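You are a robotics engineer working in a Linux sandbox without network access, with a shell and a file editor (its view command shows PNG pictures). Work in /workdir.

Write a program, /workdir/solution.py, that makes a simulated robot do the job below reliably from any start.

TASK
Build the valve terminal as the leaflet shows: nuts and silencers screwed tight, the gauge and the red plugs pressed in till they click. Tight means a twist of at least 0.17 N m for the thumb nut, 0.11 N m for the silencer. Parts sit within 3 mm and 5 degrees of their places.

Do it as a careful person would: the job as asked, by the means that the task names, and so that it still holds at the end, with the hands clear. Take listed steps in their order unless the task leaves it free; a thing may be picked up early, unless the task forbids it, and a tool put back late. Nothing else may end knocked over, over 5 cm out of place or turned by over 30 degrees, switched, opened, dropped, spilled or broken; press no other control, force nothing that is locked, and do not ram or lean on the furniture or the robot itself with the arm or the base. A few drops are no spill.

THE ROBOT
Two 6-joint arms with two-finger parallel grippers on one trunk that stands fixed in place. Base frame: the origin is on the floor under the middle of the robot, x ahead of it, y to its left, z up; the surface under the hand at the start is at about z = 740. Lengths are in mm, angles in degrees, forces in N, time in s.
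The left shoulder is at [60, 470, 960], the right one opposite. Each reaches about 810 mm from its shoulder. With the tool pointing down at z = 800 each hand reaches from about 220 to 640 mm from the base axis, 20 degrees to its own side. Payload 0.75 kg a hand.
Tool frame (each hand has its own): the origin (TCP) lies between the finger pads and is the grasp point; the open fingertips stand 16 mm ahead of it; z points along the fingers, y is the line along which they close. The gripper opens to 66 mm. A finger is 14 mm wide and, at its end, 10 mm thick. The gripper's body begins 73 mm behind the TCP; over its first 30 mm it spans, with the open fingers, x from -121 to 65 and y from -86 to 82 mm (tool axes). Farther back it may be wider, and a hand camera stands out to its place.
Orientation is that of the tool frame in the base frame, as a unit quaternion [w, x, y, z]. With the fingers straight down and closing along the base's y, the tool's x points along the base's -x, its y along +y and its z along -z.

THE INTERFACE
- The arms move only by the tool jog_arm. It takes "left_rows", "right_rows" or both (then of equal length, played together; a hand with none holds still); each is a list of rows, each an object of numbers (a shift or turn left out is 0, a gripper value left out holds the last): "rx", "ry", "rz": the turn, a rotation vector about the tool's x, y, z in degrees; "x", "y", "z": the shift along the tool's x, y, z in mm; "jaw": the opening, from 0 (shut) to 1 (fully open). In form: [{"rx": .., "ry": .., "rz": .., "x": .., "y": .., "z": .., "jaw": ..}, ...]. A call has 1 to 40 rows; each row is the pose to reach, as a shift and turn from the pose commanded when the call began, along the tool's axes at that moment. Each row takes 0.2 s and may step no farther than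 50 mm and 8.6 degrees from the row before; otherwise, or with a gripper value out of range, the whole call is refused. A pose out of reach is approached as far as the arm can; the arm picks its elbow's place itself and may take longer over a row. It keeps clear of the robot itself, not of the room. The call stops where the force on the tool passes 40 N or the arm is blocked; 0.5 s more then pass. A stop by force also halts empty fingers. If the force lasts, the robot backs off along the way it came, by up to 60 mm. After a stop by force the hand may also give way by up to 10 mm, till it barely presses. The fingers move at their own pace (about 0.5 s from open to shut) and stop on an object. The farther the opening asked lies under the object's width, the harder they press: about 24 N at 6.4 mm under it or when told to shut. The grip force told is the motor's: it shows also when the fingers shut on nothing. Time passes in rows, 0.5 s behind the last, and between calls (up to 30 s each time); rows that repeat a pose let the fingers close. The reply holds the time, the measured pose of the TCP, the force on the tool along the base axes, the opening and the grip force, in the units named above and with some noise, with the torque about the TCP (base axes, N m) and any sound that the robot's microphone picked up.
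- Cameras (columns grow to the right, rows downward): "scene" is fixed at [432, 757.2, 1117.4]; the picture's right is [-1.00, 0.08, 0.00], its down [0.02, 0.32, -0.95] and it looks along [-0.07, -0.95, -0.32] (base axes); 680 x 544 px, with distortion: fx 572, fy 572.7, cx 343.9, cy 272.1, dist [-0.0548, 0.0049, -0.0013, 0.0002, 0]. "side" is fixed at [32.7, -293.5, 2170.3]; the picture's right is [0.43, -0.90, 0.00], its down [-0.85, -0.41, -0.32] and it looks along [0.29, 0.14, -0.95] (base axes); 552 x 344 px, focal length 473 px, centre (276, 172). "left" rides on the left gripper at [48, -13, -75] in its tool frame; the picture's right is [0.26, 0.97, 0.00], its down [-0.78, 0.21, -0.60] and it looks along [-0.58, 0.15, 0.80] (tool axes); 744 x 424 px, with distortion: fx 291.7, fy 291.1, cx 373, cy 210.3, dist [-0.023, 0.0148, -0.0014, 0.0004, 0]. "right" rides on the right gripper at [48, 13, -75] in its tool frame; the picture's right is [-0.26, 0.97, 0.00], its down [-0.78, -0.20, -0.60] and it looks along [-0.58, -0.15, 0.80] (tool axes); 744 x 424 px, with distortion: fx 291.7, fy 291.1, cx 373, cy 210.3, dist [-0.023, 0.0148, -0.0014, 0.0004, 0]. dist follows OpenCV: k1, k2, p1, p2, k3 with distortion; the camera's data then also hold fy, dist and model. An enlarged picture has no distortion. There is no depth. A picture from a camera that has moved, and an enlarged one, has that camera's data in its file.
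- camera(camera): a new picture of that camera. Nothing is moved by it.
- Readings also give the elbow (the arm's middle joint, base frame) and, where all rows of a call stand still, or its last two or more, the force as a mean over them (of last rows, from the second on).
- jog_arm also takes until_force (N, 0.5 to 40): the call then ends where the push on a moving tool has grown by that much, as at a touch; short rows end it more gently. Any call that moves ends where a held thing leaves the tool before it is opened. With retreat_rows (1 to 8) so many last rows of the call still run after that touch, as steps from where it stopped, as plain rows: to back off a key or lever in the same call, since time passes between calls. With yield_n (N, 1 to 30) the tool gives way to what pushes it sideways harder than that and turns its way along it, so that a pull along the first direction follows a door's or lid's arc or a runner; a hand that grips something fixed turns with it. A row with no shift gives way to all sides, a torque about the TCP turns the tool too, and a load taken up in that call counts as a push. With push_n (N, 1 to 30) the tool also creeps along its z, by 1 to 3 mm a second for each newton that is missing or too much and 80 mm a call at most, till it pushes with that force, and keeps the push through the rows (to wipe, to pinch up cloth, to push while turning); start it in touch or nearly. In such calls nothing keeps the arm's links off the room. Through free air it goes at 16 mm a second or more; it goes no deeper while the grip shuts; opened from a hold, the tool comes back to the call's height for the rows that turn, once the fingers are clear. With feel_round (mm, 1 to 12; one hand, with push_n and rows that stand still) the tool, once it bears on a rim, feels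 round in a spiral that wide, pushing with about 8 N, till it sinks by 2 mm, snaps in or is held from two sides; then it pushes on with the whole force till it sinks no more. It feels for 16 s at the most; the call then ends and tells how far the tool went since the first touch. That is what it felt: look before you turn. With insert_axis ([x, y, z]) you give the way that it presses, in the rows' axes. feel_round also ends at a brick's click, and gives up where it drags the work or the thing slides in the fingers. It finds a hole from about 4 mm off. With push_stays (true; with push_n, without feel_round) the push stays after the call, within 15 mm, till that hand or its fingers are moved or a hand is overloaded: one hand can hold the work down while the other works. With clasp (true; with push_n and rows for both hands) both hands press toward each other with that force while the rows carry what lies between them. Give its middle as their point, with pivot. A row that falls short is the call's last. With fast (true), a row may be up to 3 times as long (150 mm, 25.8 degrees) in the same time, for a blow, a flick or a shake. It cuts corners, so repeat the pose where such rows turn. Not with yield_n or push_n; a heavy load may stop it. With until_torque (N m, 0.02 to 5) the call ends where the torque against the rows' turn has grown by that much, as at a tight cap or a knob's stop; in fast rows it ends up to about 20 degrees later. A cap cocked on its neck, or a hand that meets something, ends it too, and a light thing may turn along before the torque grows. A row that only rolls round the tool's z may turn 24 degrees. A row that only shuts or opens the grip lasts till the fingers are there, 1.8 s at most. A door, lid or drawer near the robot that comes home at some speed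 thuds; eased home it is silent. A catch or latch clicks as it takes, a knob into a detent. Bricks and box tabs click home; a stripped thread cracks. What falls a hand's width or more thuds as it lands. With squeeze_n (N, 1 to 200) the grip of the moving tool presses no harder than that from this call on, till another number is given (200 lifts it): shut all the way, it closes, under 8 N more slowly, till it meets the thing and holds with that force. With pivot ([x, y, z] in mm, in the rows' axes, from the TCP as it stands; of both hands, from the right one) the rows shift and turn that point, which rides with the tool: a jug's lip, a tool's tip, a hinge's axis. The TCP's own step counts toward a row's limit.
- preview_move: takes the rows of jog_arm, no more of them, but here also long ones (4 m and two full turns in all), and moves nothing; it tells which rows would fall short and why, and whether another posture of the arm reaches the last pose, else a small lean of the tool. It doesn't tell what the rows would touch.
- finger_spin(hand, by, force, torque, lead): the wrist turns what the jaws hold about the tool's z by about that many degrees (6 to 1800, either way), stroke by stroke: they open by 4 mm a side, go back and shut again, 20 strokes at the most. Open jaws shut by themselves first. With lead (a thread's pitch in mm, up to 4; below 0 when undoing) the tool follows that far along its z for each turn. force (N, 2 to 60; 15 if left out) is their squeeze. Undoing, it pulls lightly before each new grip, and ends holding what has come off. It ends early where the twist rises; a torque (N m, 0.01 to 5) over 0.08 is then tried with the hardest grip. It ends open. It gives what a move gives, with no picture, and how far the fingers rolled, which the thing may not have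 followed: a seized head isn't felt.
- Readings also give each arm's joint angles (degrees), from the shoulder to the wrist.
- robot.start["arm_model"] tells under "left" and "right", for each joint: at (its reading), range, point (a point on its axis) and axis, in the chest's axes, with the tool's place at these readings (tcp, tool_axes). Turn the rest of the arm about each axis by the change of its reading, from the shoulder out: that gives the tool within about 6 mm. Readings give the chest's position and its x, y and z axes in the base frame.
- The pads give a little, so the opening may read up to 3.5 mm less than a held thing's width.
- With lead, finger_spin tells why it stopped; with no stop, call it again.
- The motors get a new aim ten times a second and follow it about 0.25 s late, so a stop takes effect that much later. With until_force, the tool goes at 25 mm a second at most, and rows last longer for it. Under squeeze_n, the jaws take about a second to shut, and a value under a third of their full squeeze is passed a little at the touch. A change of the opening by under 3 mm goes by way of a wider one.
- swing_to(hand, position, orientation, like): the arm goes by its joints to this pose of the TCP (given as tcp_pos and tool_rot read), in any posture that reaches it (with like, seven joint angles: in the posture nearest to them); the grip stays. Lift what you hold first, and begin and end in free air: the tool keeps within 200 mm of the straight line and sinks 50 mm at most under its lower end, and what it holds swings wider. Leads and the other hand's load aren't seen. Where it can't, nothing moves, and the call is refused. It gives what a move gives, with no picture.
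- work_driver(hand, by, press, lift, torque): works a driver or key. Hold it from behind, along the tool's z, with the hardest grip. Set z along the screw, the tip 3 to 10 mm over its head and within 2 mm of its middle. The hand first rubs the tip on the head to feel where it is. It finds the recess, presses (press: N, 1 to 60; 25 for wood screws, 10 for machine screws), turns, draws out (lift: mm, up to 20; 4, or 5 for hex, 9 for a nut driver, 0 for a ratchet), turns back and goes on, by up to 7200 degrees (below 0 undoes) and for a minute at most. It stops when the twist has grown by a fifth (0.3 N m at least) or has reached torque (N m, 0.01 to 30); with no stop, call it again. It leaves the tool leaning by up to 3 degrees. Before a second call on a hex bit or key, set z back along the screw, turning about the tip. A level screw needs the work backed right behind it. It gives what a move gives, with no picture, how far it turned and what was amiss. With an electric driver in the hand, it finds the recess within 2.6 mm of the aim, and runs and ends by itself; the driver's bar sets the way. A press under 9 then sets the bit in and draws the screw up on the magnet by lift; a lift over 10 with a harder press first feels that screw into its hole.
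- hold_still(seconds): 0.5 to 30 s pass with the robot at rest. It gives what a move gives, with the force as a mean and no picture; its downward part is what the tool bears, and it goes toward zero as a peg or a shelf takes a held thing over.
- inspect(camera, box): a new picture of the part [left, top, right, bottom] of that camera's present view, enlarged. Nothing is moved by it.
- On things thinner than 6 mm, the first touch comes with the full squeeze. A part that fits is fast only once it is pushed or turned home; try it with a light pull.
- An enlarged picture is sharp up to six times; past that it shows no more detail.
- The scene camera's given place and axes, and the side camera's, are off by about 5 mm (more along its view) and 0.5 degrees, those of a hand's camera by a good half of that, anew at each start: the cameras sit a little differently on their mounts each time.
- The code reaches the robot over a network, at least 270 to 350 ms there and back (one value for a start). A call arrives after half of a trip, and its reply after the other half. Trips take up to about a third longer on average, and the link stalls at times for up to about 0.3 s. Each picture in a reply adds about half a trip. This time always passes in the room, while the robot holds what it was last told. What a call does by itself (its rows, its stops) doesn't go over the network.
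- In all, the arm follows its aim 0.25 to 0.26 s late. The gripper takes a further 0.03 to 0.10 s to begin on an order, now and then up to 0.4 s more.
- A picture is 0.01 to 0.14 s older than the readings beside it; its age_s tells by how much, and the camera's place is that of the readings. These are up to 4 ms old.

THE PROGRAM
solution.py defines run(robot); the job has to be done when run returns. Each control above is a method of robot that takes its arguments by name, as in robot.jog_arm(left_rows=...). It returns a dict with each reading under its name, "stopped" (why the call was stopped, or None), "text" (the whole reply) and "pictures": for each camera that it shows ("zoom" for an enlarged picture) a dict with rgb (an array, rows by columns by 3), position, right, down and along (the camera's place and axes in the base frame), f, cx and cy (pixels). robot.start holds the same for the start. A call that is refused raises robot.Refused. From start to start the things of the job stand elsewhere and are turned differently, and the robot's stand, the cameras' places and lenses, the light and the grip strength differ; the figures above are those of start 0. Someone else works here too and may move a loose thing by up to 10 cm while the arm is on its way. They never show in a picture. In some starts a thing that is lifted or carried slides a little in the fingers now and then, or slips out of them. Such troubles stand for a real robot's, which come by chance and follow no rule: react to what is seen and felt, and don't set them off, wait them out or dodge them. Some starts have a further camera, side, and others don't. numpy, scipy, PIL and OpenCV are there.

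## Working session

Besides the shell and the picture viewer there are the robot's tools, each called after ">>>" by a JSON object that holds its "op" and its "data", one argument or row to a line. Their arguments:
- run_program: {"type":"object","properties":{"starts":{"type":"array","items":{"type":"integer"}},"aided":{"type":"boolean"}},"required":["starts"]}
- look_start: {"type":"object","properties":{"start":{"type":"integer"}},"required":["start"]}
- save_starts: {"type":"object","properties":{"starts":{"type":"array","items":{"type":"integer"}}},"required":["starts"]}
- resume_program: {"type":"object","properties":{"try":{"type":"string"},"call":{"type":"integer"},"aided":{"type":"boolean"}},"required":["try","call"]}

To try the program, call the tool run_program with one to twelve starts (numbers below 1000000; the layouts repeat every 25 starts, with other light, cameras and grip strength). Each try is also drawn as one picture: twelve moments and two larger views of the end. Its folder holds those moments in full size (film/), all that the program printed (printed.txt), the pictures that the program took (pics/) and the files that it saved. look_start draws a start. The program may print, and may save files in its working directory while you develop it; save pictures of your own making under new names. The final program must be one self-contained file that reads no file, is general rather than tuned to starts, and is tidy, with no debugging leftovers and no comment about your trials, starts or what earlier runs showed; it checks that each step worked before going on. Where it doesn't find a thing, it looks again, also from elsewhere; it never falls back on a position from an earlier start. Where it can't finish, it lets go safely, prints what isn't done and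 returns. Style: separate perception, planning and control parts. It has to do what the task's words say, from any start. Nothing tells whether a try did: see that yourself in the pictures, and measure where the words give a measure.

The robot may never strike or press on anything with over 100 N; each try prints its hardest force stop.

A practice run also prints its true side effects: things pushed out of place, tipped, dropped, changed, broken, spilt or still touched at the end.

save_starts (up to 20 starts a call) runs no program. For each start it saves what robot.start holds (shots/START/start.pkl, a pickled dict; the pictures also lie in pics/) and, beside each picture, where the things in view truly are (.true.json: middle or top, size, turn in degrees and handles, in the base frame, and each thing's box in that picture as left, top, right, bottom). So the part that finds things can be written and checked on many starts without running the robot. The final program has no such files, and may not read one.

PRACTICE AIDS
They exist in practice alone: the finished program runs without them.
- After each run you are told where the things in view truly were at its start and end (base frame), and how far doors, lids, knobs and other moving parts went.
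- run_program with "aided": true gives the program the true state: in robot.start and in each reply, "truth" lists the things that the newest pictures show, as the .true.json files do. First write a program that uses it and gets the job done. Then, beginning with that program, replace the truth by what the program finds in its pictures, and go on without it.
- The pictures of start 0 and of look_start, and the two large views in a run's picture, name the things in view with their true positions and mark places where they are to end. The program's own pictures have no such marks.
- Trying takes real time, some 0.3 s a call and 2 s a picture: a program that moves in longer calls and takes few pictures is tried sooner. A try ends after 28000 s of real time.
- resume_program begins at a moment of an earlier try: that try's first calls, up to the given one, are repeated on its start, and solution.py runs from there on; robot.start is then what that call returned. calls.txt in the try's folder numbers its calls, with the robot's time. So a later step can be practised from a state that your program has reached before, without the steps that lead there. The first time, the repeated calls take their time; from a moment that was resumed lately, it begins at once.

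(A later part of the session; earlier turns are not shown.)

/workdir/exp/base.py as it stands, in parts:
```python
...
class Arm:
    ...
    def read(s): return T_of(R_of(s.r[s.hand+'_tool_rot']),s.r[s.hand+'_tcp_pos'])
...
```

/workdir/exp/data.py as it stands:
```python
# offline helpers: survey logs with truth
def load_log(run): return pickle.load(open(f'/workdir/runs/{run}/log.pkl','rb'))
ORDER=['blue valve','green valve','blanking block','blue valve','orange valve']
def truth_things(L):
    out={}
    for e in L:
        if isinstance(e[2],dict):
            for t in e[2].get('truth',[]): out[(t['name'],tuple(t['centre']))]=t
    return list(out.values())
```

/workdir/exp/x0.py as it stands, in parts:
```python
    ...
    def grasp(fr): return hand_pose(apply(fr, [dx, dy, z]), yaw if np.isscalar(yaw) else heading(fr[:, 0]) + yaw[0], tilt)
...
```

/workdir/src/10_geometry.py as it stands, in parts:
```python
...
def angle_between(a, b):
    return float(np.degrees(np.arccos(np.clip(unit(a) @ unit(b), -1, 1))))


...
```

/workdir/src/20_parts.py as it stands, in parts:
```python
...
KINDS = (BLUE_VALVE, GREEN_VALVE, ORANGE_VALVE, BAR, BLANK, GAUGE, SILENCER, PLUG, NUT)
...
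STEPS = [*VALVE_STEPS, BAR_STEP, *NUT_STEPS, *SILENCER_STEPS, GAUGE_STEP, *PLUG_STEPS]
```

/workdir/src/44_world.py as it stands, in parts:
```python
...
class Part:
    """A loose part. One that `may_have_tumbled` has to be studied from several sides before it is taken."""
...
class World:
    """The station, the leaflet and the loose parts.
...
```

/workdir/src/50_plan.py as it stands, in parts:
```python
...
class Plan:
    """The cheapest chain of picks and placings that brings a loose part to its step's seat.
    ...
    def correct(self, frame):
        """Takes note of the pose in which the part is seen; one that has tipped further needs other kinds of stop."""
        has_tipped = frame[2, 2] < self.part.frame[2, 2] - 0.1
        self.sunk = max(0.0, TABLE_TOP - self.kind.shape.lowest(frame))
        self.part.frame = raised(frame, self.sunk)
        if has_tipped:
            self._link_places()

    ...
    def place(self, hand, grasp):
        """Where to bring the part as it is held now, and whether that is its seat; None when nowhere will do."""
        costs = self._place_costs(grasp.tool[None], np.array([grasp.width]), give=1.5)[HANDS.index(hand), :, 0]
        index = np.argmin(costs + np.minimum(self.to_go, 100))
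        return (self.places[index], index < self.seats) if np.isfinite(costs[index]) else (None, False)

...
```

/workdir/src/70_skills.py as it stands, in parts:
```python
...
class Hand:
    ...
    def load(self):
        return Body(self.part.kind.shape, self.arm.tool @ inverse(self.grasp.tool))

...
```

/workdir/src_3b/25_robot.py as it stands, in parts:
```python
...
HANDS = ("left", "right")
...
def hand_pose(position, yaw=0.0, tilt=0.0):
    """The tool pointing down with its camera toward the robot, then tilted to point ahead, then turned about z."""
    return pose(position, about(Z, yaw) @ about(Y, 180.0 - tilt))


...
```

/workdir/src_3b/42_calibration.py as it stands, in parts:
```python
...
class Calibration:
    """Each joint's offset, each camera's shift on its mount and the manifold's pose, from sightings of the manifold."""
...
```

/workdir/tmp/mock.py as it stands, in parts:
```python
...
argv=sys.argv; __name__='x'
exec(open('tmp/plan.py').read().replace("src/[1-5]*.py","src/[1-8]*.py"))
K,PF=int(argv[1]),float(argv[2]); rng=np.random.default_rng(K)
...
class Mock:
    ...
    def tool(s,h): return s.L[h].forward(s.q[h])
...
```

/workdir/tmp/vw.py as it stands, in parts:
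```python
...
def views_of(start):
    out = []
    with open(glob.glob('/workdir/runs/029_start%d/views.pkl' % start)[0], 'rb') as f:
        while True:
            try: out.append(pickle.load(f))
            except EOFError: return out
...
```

```bash
cd /workdir && cat tmp/plan.py; cat > tmp/h8.py <<'E'
import sys
argv = sys.argv; __name__ = 'x'
exec(open('tmp/plan.py').read())
data = pickle.load(open(argv[1], 'rb'))
info = {}
for s, k, f, t in data:
    if s not in info:
        with open('runs/029_start%d/views.pkl' % s, 'rb') as fh: v = pickle.load(fh); info[s] = v['station'], v['leaflet']
    C = Calibration(S); C.AHEAD = info[s][0]; W = World(C); W.leaflet = info[s][1]
    kind = KINDS[k]; step = [st for st in STEPS if st.kind is kind][0]
    for st in STEPS[:STEPS.index(step)]: W.seated[st] = 0.0
    p = Part(kind, f); W.loose = [p]; t0 = time.time()
    plan = Plan(W, p, step); plan.correct(f); chain = []
    for i in range(7):
        pick = plan.pick({h: hand_pose((400, 0, 900)) for h in HANDS})
        if pick is None: chain.append('NOGRASP'); break
        fr, seat = plan.place(pick.hand, pick.grasp)
        if fr is None: chain.append('NOPLACE'); break
        chain.append('%s%.0f(%.0f>%.0f w%.0f)%s' % (pick.hand[0], pick.cost, angle_between(pick.tool[:3, 2], -Z), angle_between((fr @ pick.grasp.tool)[:3, 2], -Z), pick.grasp.width, 'SEAT' if seat else ' t%.0f' % angle_between(fr[:3, 2], Z)))
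        if seat: break
        p.frame = fr
    print(s, '%-14s' % kind.name, t['centre'], t['tilt'], ' | '.join(chain), '%.0fs' % (time.time() - t0), flush=True)
E
(./py tmp/h8.py tmp/studied125.pkl > tmp/a.txt 2>&1 & ./py tmp/h8.py tmp/studied132.pkl > tmp/b.txt 2>&1; wait); cat tmp/a.txt tmp/b.txt | sed 's/\.0//g' | sort -k2,3 | cut -c1-190
```

```text
import glob,sys
exec(''.join(open(f).read() for f in sorted(glob.glob('src/[1-5]*.py')))+open('exp/dev.py').read()+open('exp/data.py').read())
NAMES={'clamp bar':BAR,'thumb nut':NUT,'silencer':SILENCER,'blanking plug':PLUG,'pressure gauge':GAUGE}
LAY=pickle.load(open('tmp/lay.pkl','rb')); S=pickle.load(open('shots/0/start.pkl','rb'))
ST=pickle.load(open('tmp/stations.pkl','rb'))
def world(k):
    C=Calibration(S); C.AHEAD=pose([*ST[k][0][:2,3],776]); W=World(C); W.leaflet=ST[k][1]
    for i,t in enumerate(LAY[k][:13]):
        kind=[BLUE_VALVE,GREEN_VALVE,BLANK,BLUE_VALVE,ORANGE_VALVE][i] if i<5 else NAMES[t['name']]
        W.loose.append(Part(kind,pose([*t['centre'][:2],round(t['foot_top_z'][0])+(3 if t['tilt']>45 and kind is PLUG else 0) if t['tilt']<45 or kind is PLUG else 740])@yawed(t['yaw']+90)@kind.rests()[int(t['tilt']>45)]))
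    return W
def desc(W,h,T):
    q=W.calibration.linkages[h].backward(T); return '%s%d/e%d'%(h[0].upper(),angle_between(T[:3,2],-Z),q[2])
if __name__=='__main__':
  print(len(FINGER_POINTS),len(HOUSING_POINTS))
  for k in map(int,sys.argv[1:]):
    W=world(k); out=[]; t0=time.time(); now={h:hand_pose((0,0,0)) for h in HANDS}
    for step in STEPS:
        parts=[p for p in W.loose if p.kind is step.kind]; part=parts[0]; s=''
        for n in range(5):
            P=Plan(W,part,step); pk=P.pick(now)
            if pk is None: s+=' NONE'; break
            sk=pose_twist(inverse(part.frame)@pk.tool@inverse(pk.grasp.tool)); rk=np.linalg.norm(sk[:2]); sk=sk[5]
            if n==0: s+='%.0f'%pk.cost
            s+=' '+desc(W,pk.hand,pk.tool)+('~%d'%round(sk) if abs(sk)>1 else '')+('r' if rk>3 else '')
            fr,seat=P.place(pk.hand,pk.grasp); s+='>'+desc(W,pk.hand,fr@pk.grasp.tool)[1:]
            if seat: break
            part.frame=fr
        if step.thread:
            h=min(HANDS,key=lambda h:np.linalg.norm(W.calibration.linkages[h].shoulder-(W.station@step.seat)[:3,3])); W.loose.remove(part); st=Strokes.plan(W,h,step); W.loose.append(part)
            if st.last-st.first<320: out.append('win%s %d..%d'%(step.where.split()[2],st.first,st.last))
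        W.loose.remove(part); W.seated[step]=0
        if not s.split(' ')[0].isdigit() or int(s.split(' ')[0])>7 or step is NUT_STEPS[0]: out.append(step.kind.name.split()[0][:3]+' '+s)
    print(k,'%.0fs'%(time.time()-t0),' | '.join(out),flush=True)
126 blanking block [540, -199, 767] 90 r9(0>0 w22) t90 | r6(45>45 w22) t0 | r1(15>15 w54)SEAT 13s
127 blanking block [393, 160, 751] 90 l9(45>45 w54) t0 | l3(23>23 w54)SEAT 11s
132 blanking block [449, 157, 751] 90 l9(37>52 w54) t0 | l3(23>22 w54)SEAT 14s
147 blanking block [319, 57, 758] 81 l12(8>8 w30) t90 | r6(45>45 w54) t0 | r1(0>0 w54)SEAT 9s
125 blue valve     [393, 89, 751] 90 l9(1>0 w54) t90 | r6(45>45 w54) t0 | r1(8>7 w54)SEAT 12s
126 blue valve     [522, 196, 751] 90 l7(45>45 w54) t0 | l1(15>15 w54)SEAT 12s
130 blue valve     [651, 175, 751] 90 l12(30>30 w30) t90 | r7(45>45 w54) t0 | r1(8>8 w54)SEAT 11s
131 blue valve     [479, 117, 755] 101 l9(3>8 w54) t90 | l6(38>52 w54) t0 | l2(15>15 w54)SEAT 11s
132 blue valve     [443, 116, 756] 103 l10(7>0 w54) t90 | l7(38>52 w54) t0 | l2(15>15 w54)SEAT 13s
133 blue valve     [489, 45, 751] 90 l11(23>22 w30) t90 | r6(45>45 w54) t0 | r1(8>8 w54)SEAT 13s
137 blue valve     [429, 166, 767] 90 l9(2>0 w22) t90 | r7(52>38 w22) t0 | r1(15>15 w54)SEAT 12s
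125 clamp bar      [473, -67, 745] 0 r2(1>0 w16)SEAT 0s
126 clamp bar      [594, 207, 745] 180 l6(22>23 w16)SEAT 0s
127 clamp bar      [639, 60, 745] 0 NOGRASP 0s
128 clamp bar      [509, 95, 745] 180 l6(23>23 w16)SEAT 0s
130 clamp bar      [385, -322, 779] 93 NOGRASP 1s
131 clamp bar      [578, -40, 745] 0 r10(38>38 w16) t0 | r3(8>7 w16)SEAT 0s
132 clamp bar      [540, 131, 745] 0 l5(22>22 w16)SEAT 0s
133 clamp bar      [355, 73, 768] 13 l7(14>0 w16) t0 | r4(15>15 w16)SEAT 0s
137 clamp bar      [509, 59, 763] 91 NOGRASP 1s
143 clamp bar      [371, 72, 748] 90 NOGRASP 1s
147 clamp bar      [521, -112, 745] 0 r2(8>8 w16)SEAT 0s
125 gauge          [280, 70, 758] 90 l7(14>24 w36) t50 | r3(28>22 w36) t0 | r0(0>0 w36)SEAT 12s
127 gauge          [335, -298, 758] 90 r5(12>24 w36) t50 | r2(51>0 w36)SEAT 11s
131 gauge          [360, -381, 758] 90 r5(22>17 w36) t50 | r2(51>0 w36)SEAT 10s
133 gauge          [487, -305, 757] 180 r11(37>52 w36) t90 | r5(15>24 w36) t50 | r2(51>0 w36)SEAT 22s
137 gauge          [489, -115, 758] 90 r8(7>32 w36) t50 | r2(51>0 w36)SEAT 11s
147 gauge          [495, -265, 758] 90 r5(14>24 w36) t50 | r2(51>0 w36)SEAT 10s
143 gauge          [496, -99, 757] 180 r11(37>52 w36) t90 | r5(22>17 w36) t50 | r2(51>0 w36)SEAT 19s
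132 gauge          [577, -226, 758] 90 r5(21>17 w36) t50 | r2(51>0 w36)SEAT 12s
128 gauge          [583, -75, 758] 90 r9(31>30 w36) t90 | r5(15>24 w36) t50 | r2(51>0 w36)SEAT 11s
126 gauge          [649, 130, 758] 90 l11(46>12 w36) t50 | r4(43>7 w36) t0 | r0(0>0 w36)SEAT 12s
125 green valve    [321, 118, 759] 152 l10(17>45 w22) t90 | r6(45>45 w22) t0 | r0(0>0 w54)SEAT 15s
126 green valve    [359, 147, 751] 90 l8(36>52 w54) t0 | l3(15>15 w54)SEAT 12s
127 green valve    [536, 172, 751] 90 l10(8>8 w54) t90 | l7(38>52 w54) t0 | l2(22>23 w54)SEAT 12s
128 green valve    [433, -288, 768] 11 r3(14>15 w54)SEAT 2s
131 green valve    [382, 144, 751] 90 l10(2>0 w54) t90 | l7(38>52 w54) t0 | l2(15>15 w54)SEAT 11s
132 green valve    [523, 81, 751] 90 l12(16>15 w54) t90 | l7(38>52 w54) t0 | l2(23>22 w54)SEAT 11s
133 green valve    [393, 61, 757] 79 l9(6>8 w54) t90 | r6(45>45 w54) t0 | r0(0>0 w54)SEAT 12s
143 green valve    [449, 42, 751] 90 l10(0>0 w54) t90 | r6(45>45 w54) t0 | r1(0>0 w54)SEAT 11s
126 orange valve   [347, -301, 751] 90 r6(45>45 w54) t0 | r1(0>0 w54)SEAT 13s
127 orange valve   [500, 75, 751] 90 l13(1>0 w30) t90 | r8(52>38 w54) t0 | r1(0>0 w54)SEAT 12s
128 orange valve   [392, 248, 751] 90 l11(52>38 w54) t0 | r5(38>38 w54) t0 | r1(0>0 w54)SEAT 12s
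130 orange valve   [494, 103, 751] 90 l9(8>8 w54) t90 | r7(45>45 w54) t0 | r1(0>0 w54)SEAT 11s
131 orange valve   [493, -28, 751] 90 NOGRASP 9s
133 orange valve   [535, -116, 751] 90 r9(16>15 w54) t90 | r6(38>52 w54) t0 | r1(0>0 w54)SEAT 12s
137 orange valve   [464, 90, 751] 90 l9(13>8 w54) t90 | r6(45>45 w54) t0 | r1(0>0 w54)SEAT 12s
143 orange valve   [437, 120, 751] 90 l8(35>52 w54) t0 | r2(15>15 w54)SEAT 11s
147 orange valve   [384, 179, 751] 90 l9(0>0 w54) t90 | r6(45>45 w54) t0 | r1(0>0 w54)SEAT 11s
126 red plug       [482, -120, 746] 90 NOGRASP 10s
126 red plug       [619, -319, 746] 90 r11(5>8 w12) t90 | r7(38>52 w12) t0 | r1(0>0 w12)SEAT 12s
127 red plug       [461, -548, 746] 90 r10(1>0 w12) t90 | r7(38>52 w12) t0 | r1(0>0 w12)SEAT 10s
130 red plug       [456, -15, 746] 90 l18(30>30 w27) t90 | l10(38>52 w12) t0 | r3(15>15 w12) t0 | r0(0>0 w12)SEAT 9s
131 red plug       [360, -287, 746] 90 r11(2>0 w12) t90 | r7(38>52 w12) t0 | r1(0>0 w12)SEAT 8s
132 red plug       [457, -308, 746] 90 NOGRASP 11s
133 red plug       [484, -331, 746] 90 r10(2>0 w12) t90 | r7(38>52 w12) t0 | r0(0>0 w12)SEAT 11s
137 red plug       [482, -142, 754] 180 r17(50>38 w12) t90 | r8(38>52 w12) t0 | r0(0>0 w12)SEAT 12s
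143 red plug       [637, -549, 746] 90 r10(6>8 w12) t90 | r7(38>52 w12) t0 | r0(0>0 w12)SEAT 10s
147 red plug       [468, 17, 746] 90 l10(36>52 w12) t0 | r3(15>15 w12) t0 | r0(0>0 w12)SEAT 9s
130 silencer       [266, -319, 750] 100 r10(3>7 w20) t90 | r6(52>38 w20) t0 | r0(0>0 w20)SEAT 9s
133 silencer       [312, 44, 758] 90 l13(15>15 w45) t90 | r7(52>38 w20) t0 | r0(0>0 w20)SEAT 11s
132 silencer       [347, -344, 750] 90 r9(1>0 w20) t90 | r6(38>52 w20) t0 | r0(0>0 w20)SEAT 12s
147 silencer       [366, -312, 766] 50 r5(14>38 w20) t0 | r0(0>0 w20)SEAT 8s
137 silencer       [373, -338, 750] 100 r10(11>0 w20) t90 | r6(52>38 w20) t0 | r0(0>0 w20)SEAT 10s
127 silencer       [383, -316, 750] 90 r11(4>0 w45) t90 | r6(38>52 w20) t0 | r0(0>0 w20)SEAT 10s
137 silencer       [429, -348, 750] 90 r9(8>8 w20) t90 | r6(37>52 w20) t0 | r0(0>0 w20)SEAT 10s
133 silencer       [451, -118, 750] 90 r8(37>52 w20) t0 | r0(0>0 w20)SEAT 11s
125 silencer       [455, -352, 750] 90 r9(4>0 w20) t90 | r6(52>38 w20) t0 | r0(0>0 w20)SEAT 12s
131 silencer       [513, -184, 750] 100 r9(2>8 w20) t90 | r6(38>52 w20) t0 | r0(0>0 w20)SEAT 7s
125 silencer       [519, -323, 750] 90 r9(2>0 w20) t90 | r6(38>52 w20) t0 | r0(0>0 w20)SEAT 11s
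143 silencer       [535, -245, 750] 90 r11(23>23 w45) t90 | r6(38>52 w20) t0 | r0(0>0 w20)SEAT 10s
127 silencer       [549, -136, 750] 90 r10(15>15 w20) t90 | r6(37>52 w20) t0 | r0(0>0 w20)SEAT 10s
132 silencer       [571, -72, 750] 100 r11(22>30 w20) t90 | r6(52>38 w20) t0 | r0(0>0 w20)SEAT 10s
128 silencer       [572, -111, 750] 90 r12(18>15 w45) t90 | r6(52>38 w20) t0 | r0(0>0 w20)SEAT 11s
126 silencer       [587, -307, 750] 90 r9(4>8 w20) t90 | r6(38>52 w20) t0 | r0(0>0 w20)SEAT 11s
131 silencer       [605, -244, 750] 100 r13(12>15 w45) t90 | r6(37>52 w20) t0 | r0(0>0 w20)SEAT 6s
143 silencer       [614, -240, 750] 90 r9(17>15 w20) t90 | r6(38>52 w20) t0 | r0(0>0 w20)SEAT 9s
125 thumb nut      [361, -356, 749] 180 r15(38>52 w24) t90 | r8(22>12 w24) t56 | r4(41>15 w24)SEAT 25s
126 thumb nut      [425, -294, 753] 90 r8(35>52 w24) t0 | l1(0>0 w24)SEAT 12s
126 thumb nut      [618, -76, 749] 180 r14(36>52 w24) t90 | l6(37>52 w24) t0 | l1(0>0 w24)SEAT 21s
127 thumb nut      [451, -287, 751] 52 r5(13>38 w24) t0 | l1(0>0 w24)SEAT 10s
128 thumb nut      [493, -256, 749] 180 r13(38>52 w24) t90 | l6(37>52 w24) t0 | l1(0>0 w24)SEAT 21s
128 thumb nut      [533, -64, 749] 180 r14(39>52 w24) t90 | l6(37>52 w24) t0 | l1(0>0 w24)SEAT 19s
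130 thumb nut      [460, -262, 749] 180 r14(38>52 w24) t90 | r8(22>12 w24) t56 | r4(41>15 w24)SEAT 20s
131 thumb nut      [450, -266, 759] 52 r17(16>15 w24) t180 | r13(38>52 w24) t90 | l6(37>52 w24) t0 | l1(0>0 w24)SEAT 17s
131 thumb nut      [637, -154, 749] 180 r13(37>52 w24) t90 | l6(37>52 w24) t0 | l1(0>0 w24)SEAT 14s
132 thumb nut      [476, -135, 753] 90 NOGRASP 12s
133 thumb nut      [474, -118, 749] 180 r15(35>52 w24) t90 | r7(52>38 w24) t0 | r2(0>0 w24)SEAT 22s
133 thumb nut      [667, -467, 753] 90 r13(15>15 w18) t90 | r8(38>52 w24) t0 | r2(0>0 w24)SEAT 12s
137 thumb nut      [492, -170, 751] 57 r15(51>38 w24) t90 | r8(15>19 w24) t56 | r5(41>15 w24)SEAT 23s
137 thumb nut      [497, -238, 753] 90 r9(1>34 w24) t56 | r5(41>15 w24)SEAT 12s
147 thumb nut      [343, -1, 789] 90 NOGRASP 11s
147 thumb nut      [488, 37, 749] 180 l14(37>52 w24) t90 | l8(15>19 w24) t56 | l4(41>15 w24)SEAT 18s
```

```bash
cd /workdir; ls; wc -l src/*.py; cat exp/cfg.py; cat mk; ls runs | tail -20
```

```text
__pycache__
exp
mk
mont
nt
pics
py
runs
shots
solution.py
src
src_0
src_1
src_2
src_2b
src_3
src_3b
src_old
start0
tmp
tools_m.py
   258 src/10_geometry.py
   174 src/20_parts.py
    81 src/25_robot.py
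   252 src/30_fit.py
   247 src/35_detect.py
    89 src/37_search.py
   125 src/42_calibration.py
   130 src/44_world.py
   179 src/46_eye.py
   328 src/50_plan.py
   261 src/60_arm.py
   371 src/70_skills.py
   247 src/80_job.py
  2742 total
TIME_CAP[0] = 3500
#!/bin/bash
# mk [extra files] : builds a development solution.py
cd /workdir; cat src/[1-8]*.py exp/dev.py exp/main.py "$@" > solution.py; python3 -m py_compile solution.py
028_start109
028_start110
028_start111
028_start116
028_start118
028_start121
028_start122
028_start123
029_start125
029_start126
029_start127
029_start128
029_start130
029_start131
029_start132
029_start133
029_start137
029_start139
029_start143
029_start147
```

```bash
cd /workdir; cat src/80*.py
```

```text
# ======================================================================================
# The job
# ======================================================================================

class NoGrasp(Trouble):
    """No hand can get at a part."""


class Job:
    """`doubtful` are the seats to look at after a trouble, and `is_stale` tells that loose parts may have moved."""

    STATION_VIEWS = ((340, 20, 0), (240, 70, 10), (230, -30, -10), (230, 45, 30), (200, 110, 0),
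                     (300, -10, 15), (280, 90, -10), (260, 0, -15), (320, 45, 10))
    TABLE_VIEWS = {"left": ((350, 150, 0, -20), (400, 150, 0, -10), (450, 300, -30, -20)),
                   "right": ((250, 0, 0, -10), (400, -225, 60, -10), (400, -300, 0, -20), (400, -375, 60, -20),
                             (500, -375, 60, -20), (350, -525, 0, -20))}
    VIEW_CHANGES = ((0, 0, 0, 0), (-30, 40, -45, 12), (30, -40, 40, 8))
    ATTEMPTS = 12

    def __init__(self, robot):
        self.world = World(Calibration(robot.start))
        self.hands = {name: Hand(robot, name, self.world) for name in HANDS}
        self.doubtful = []
        self.is_stale = True

    def _use(self, name):
        """That hand, once the other is out of its way."""
        for hand in self.hands.values():
            if hand.name != name:
                hand.park()
        return self.hands[name]

    def _use_nearer(self, point):
        return self._use(min(HANDS, key=lambda name: np.linalg.norm(self.hands[name].arm.linkage.shoulder - point)))

    def _use_for(self, step):
        return self._use_nearer((self.world.station @ step.seat)[:3, 3])

    def _calibrate(self):
        """Finds the station, and from several views of it learns where each hand truly is."""
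        calibration = self.world.calibration
        for hand in self.hands.values():
            hand.arm.swing(hand.arm.joints_for(Hand.PARKING[hand.name]))
        for name in HANDS[::-1]:
            hand = self._use(name)
            for view in self.STATION_VIEWS:
                target = apply(self.world.station, (-30 if calibration.sightings else -60, 0, 0))
                hand.move_to(view_pose(calibration, name, target, *view), FULL_OPENING)
                hand.eye.shoot()
                hand.eye.station()
                if calibration.knows(name) == 5:
                    break
            if calibration.knows(name) < 3:
                raise Trouble(f"the {name} camera does not find the manifold")
        note("calibration", calibration.values.reshape(5, 6))

    def _survey(self, kind):
        """Looks the table over, and again from elsewhere while no part of that kind is found."""
        for change in self.VIEW_CHANGES:
            views = []
            for name, places in self.TABLE_VIEWS.items():
                hand = self._use(name)
                for x, y, yaw, tilt in np.add(places, change):
                    hand.move_to(hand_pose((x, y, 1010), yaw, tilt), FULL_OPENING)
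                    views.append(hand.eye.shoot().view(self.world.fixtures()))
            self.world.take_stock(views)
            note("stock", [(part.kind.name, *part.middle.round().tolist()) for part in self.world.loose])
            if self.world.loose_of(kind):
                self.is_stale = False
                return
        raise Trouble(f"no {kind.name} is to be seen")

    def _best_pick(self, plan):
        return plan.pick({name: hand.arm.tool for name, hand in self.hands.items()})

    def _settle_on_pick(self, plan):
        """Looks at the plan's part till it is clear how that lies; returns the best way to take it, or None."""
        part, pick, is_studied = plan.part, self._best_pick(plan), False
        for _ in range(4):
            if not is_studied and (pick is None or part.may_have_tumbled):
                plan.correct(self._use_nearer(part.middle).study(part))
                pick, is_studied = self._best_pick(plan), True
            if pick is None:
                break
            frame, is_convincing = self._use(pick.hand).look_at(part, pick)
            part.may_have_tumbled = not (is_convincing or is_studied)
            if frame is not None and not part.may_have_tumbled:
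                note("seen", part.kind.name, pose_twist(inverse(part.frame) @ frame))
                plan.correct(frame)
            before, pick = pick, self._best_pick(plan)
            if before.is_like(pick) and not part.may_have_tumbled:
                break
        return pick

    def _take(self, plan):
        """Picks the plan's part up; returns the hand that holds it."""
        part, pick = plan.part, self._settle_on_pick(plan)
        if pick is None:
            raise NoGrasp(f"the {part.kind.name} can't be grasped where it lies")
        note("pick", pick.hand, pick.cost, pose_twist(pick.grasp.tool), pick.grasp.width, pick.opening, pick.tool[:3, 3], pick.tool[:3, 2])
        hand = self._use(pick.hand)
        hand.pick_up(part, pick)
        return hand

    def _bring(self, plan):
        """Moves the plan's part to where the plan ends, by way of stops if need be."""
        for _ in range(Plan.MOST_STOPS + 2):
            hand = self._take(plan)
            frame, is_seat = plan.place(hand.name, hand.grasp)
            if frame is None:
                raise Trouble(f"there is no place for the {plan.kind.name} as it is held")
            if is_seat:
                self.doubtful = [plan.step] + ([] if BAR_STEP in self.world.seated else list(self.world.seated))
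                hand.install(plan.step, inverse(plan.station) @ frame)
                return self._check(plan.step, hand)
            hand.set_down(frame)
            if plan.step is None:
                return
        raise Trouble(f"the {plan.kind.name} does not come to its seat")

    def _fill(self, step):
        """Brings the handiest part into the step's seat; a neighbour that bars all grasps is first put aside."""
        world = self.world
        if not world.astray(step) and (self.is_stale or not world.loose_of(step.kind)):
            self._survey(step.kind)
        plans = [Plan(world, part, step) for part in world.astray(step) or world.loose_of(step.kind)]
        plan = min(plans, key=lambda plan: getattr(self._best_pick(plan), "cost", np.inf))
        try:
            self._bring(plan)
        except NoGrasp:
            neighbours = world.neighbours(plan.part)
            if not neighbours:
                raise
            obstacles = (other for other in neighbours if self._best_pick(Plan(world.lacking(other), plan.part, step)))
            self._bring(Plan(world, next(obstacles, neighbours[0]), None, away_from=plan.part))
            self._bring(Plan(world, plan.part, step))
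        note("DONE", step)

    def _check(self, step, hand=None):
        """Makes sure by a look that the step's part sits right."""
        (hand or self._use_for(step)).check_seat(step)
        if step not in self.world.seated:
            self.doubtful = [other for other in self.doubtful if other is not step]
            raise Trouble(f"{step} does not sit right")
        self.doubtful = []

    def _turn(self, step, work):
        """Does one piece of screwing on the step's part, lets go and looks at it; returns what the work does."""
        hand, self.doubtful = self._use_for(step), [step]
        result = work(Screwing(hand, step))
        hand.let_go(Strokes.ROOM)
        self._check(step, hand)
        return result

    def _tighten(self, step):
        world = self.world
        if step in world.turned_home:
            return
        is_tight = self._turn(step, Screwing.tighten)
        if world.seated[step] > 0:
            if step is NUT_STEPS[-1]:
                world.turned_home.discard(NUT_STEPS[0])
                world.fast.discard(NUT_STEPS[0])
                self._turn(NUT_STEPS[0], Screwing.loosen)
            raise Trouble(f"{step} has not come down to its seat")
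        world.turned_home.add(step)
        if is_tight:
            world.fast.add(step)
        note("TIGHT", step, is_tight)

    def _clamp(self):
        """Tightens the nuts only when both are nearly home, since one alone would lever the bar up."""
        first, second = NUT_STEPS
        if first not in self.world.turned_home:
            for _ in range(3):
                if self.world.seated[first] > Screwing.WAITING_HEIGHT + 0.5:
                    self._turn(first, Screwing.run_near)
            self._turn(second, Screwing.run_home_and_ease)
        self._tighten(first)
        self._tighten(second)

    def _complete(self, step):
        """Does what is left to do of the step."""
        if step not in self.world.seated:
            self._fill(step)
        if step is NUT_STEPS[-1]:
            self._clamp()
        elif step in SILENCER_STEPS:
            self._tighten(step)

    def _review(self):
        """After a trouble: empties the hands, and finds out what is in the seats that they have been at."""
        self.is_stale = True
        for hand in self.hands.values():
            hand.get_free()
        while self.doubtful:
            self._use_for(self.doubtful[0]).check_seat(self.doubtful[0])
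            del self.doubtful[0]

    def _insist(self, step, then_check):
        """Completes all steps up to this one and looks at some earlier ones again, starting afresh after any trouble."""
        for attempt in range(self.ATTEMPTS):
            try:
                if attempt:
                    self._review()
                for due in STEPS[:STEPS.index(step) + 1]:
                    self._complete(due)
                for earlier in then_check:
                    self._check(earlier)
                return
            except Trouble as trouble:
                print(f"Trouble with {step}: {trouble}.")
                note("TROUBLE", step, trouble)
        raise Trouble(f"{self.ATTEMPTS} attempts at {step} have failed")

    def build(self):
        self._calibrate()
        checks = {VALVE_STEPS[-1]: VALVE_STEPS[:-1], PLUG_STEPS[-1]: [GAUGE_STEP, PLUG_STEPS[0]]}
        for step in STEPS:
            self._insist(step, checks.get(step, ()))

    def finish(self):
        """Leaves the hands empty and clear, and tells what isn't done."""
        for hand in sorted(self.hands.values(), key=lambda hand: hand.part is None):
            for _ in range(3):
                try:
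                    hand.get_free()
                    hand.park()
                    break
                except Trouble as trouble:
                    print(f"Trouble while clearing up: {trouble}.")
        for step in STEPS:
            if not self.world.is_done(step):
                print(f"Not done: {step}" + (" is in place but was not found fast." if step in self.world.seated else "."))
        if all(map(self.world.is_done, STEPS)):
            print("The valve terminal is built.")


def job(robot):
    job = Job(robot)
    try:
        job.build()
    except Trouble as trouble:
        print(f"Stopped: {trouble}.")
    job.finish()
```

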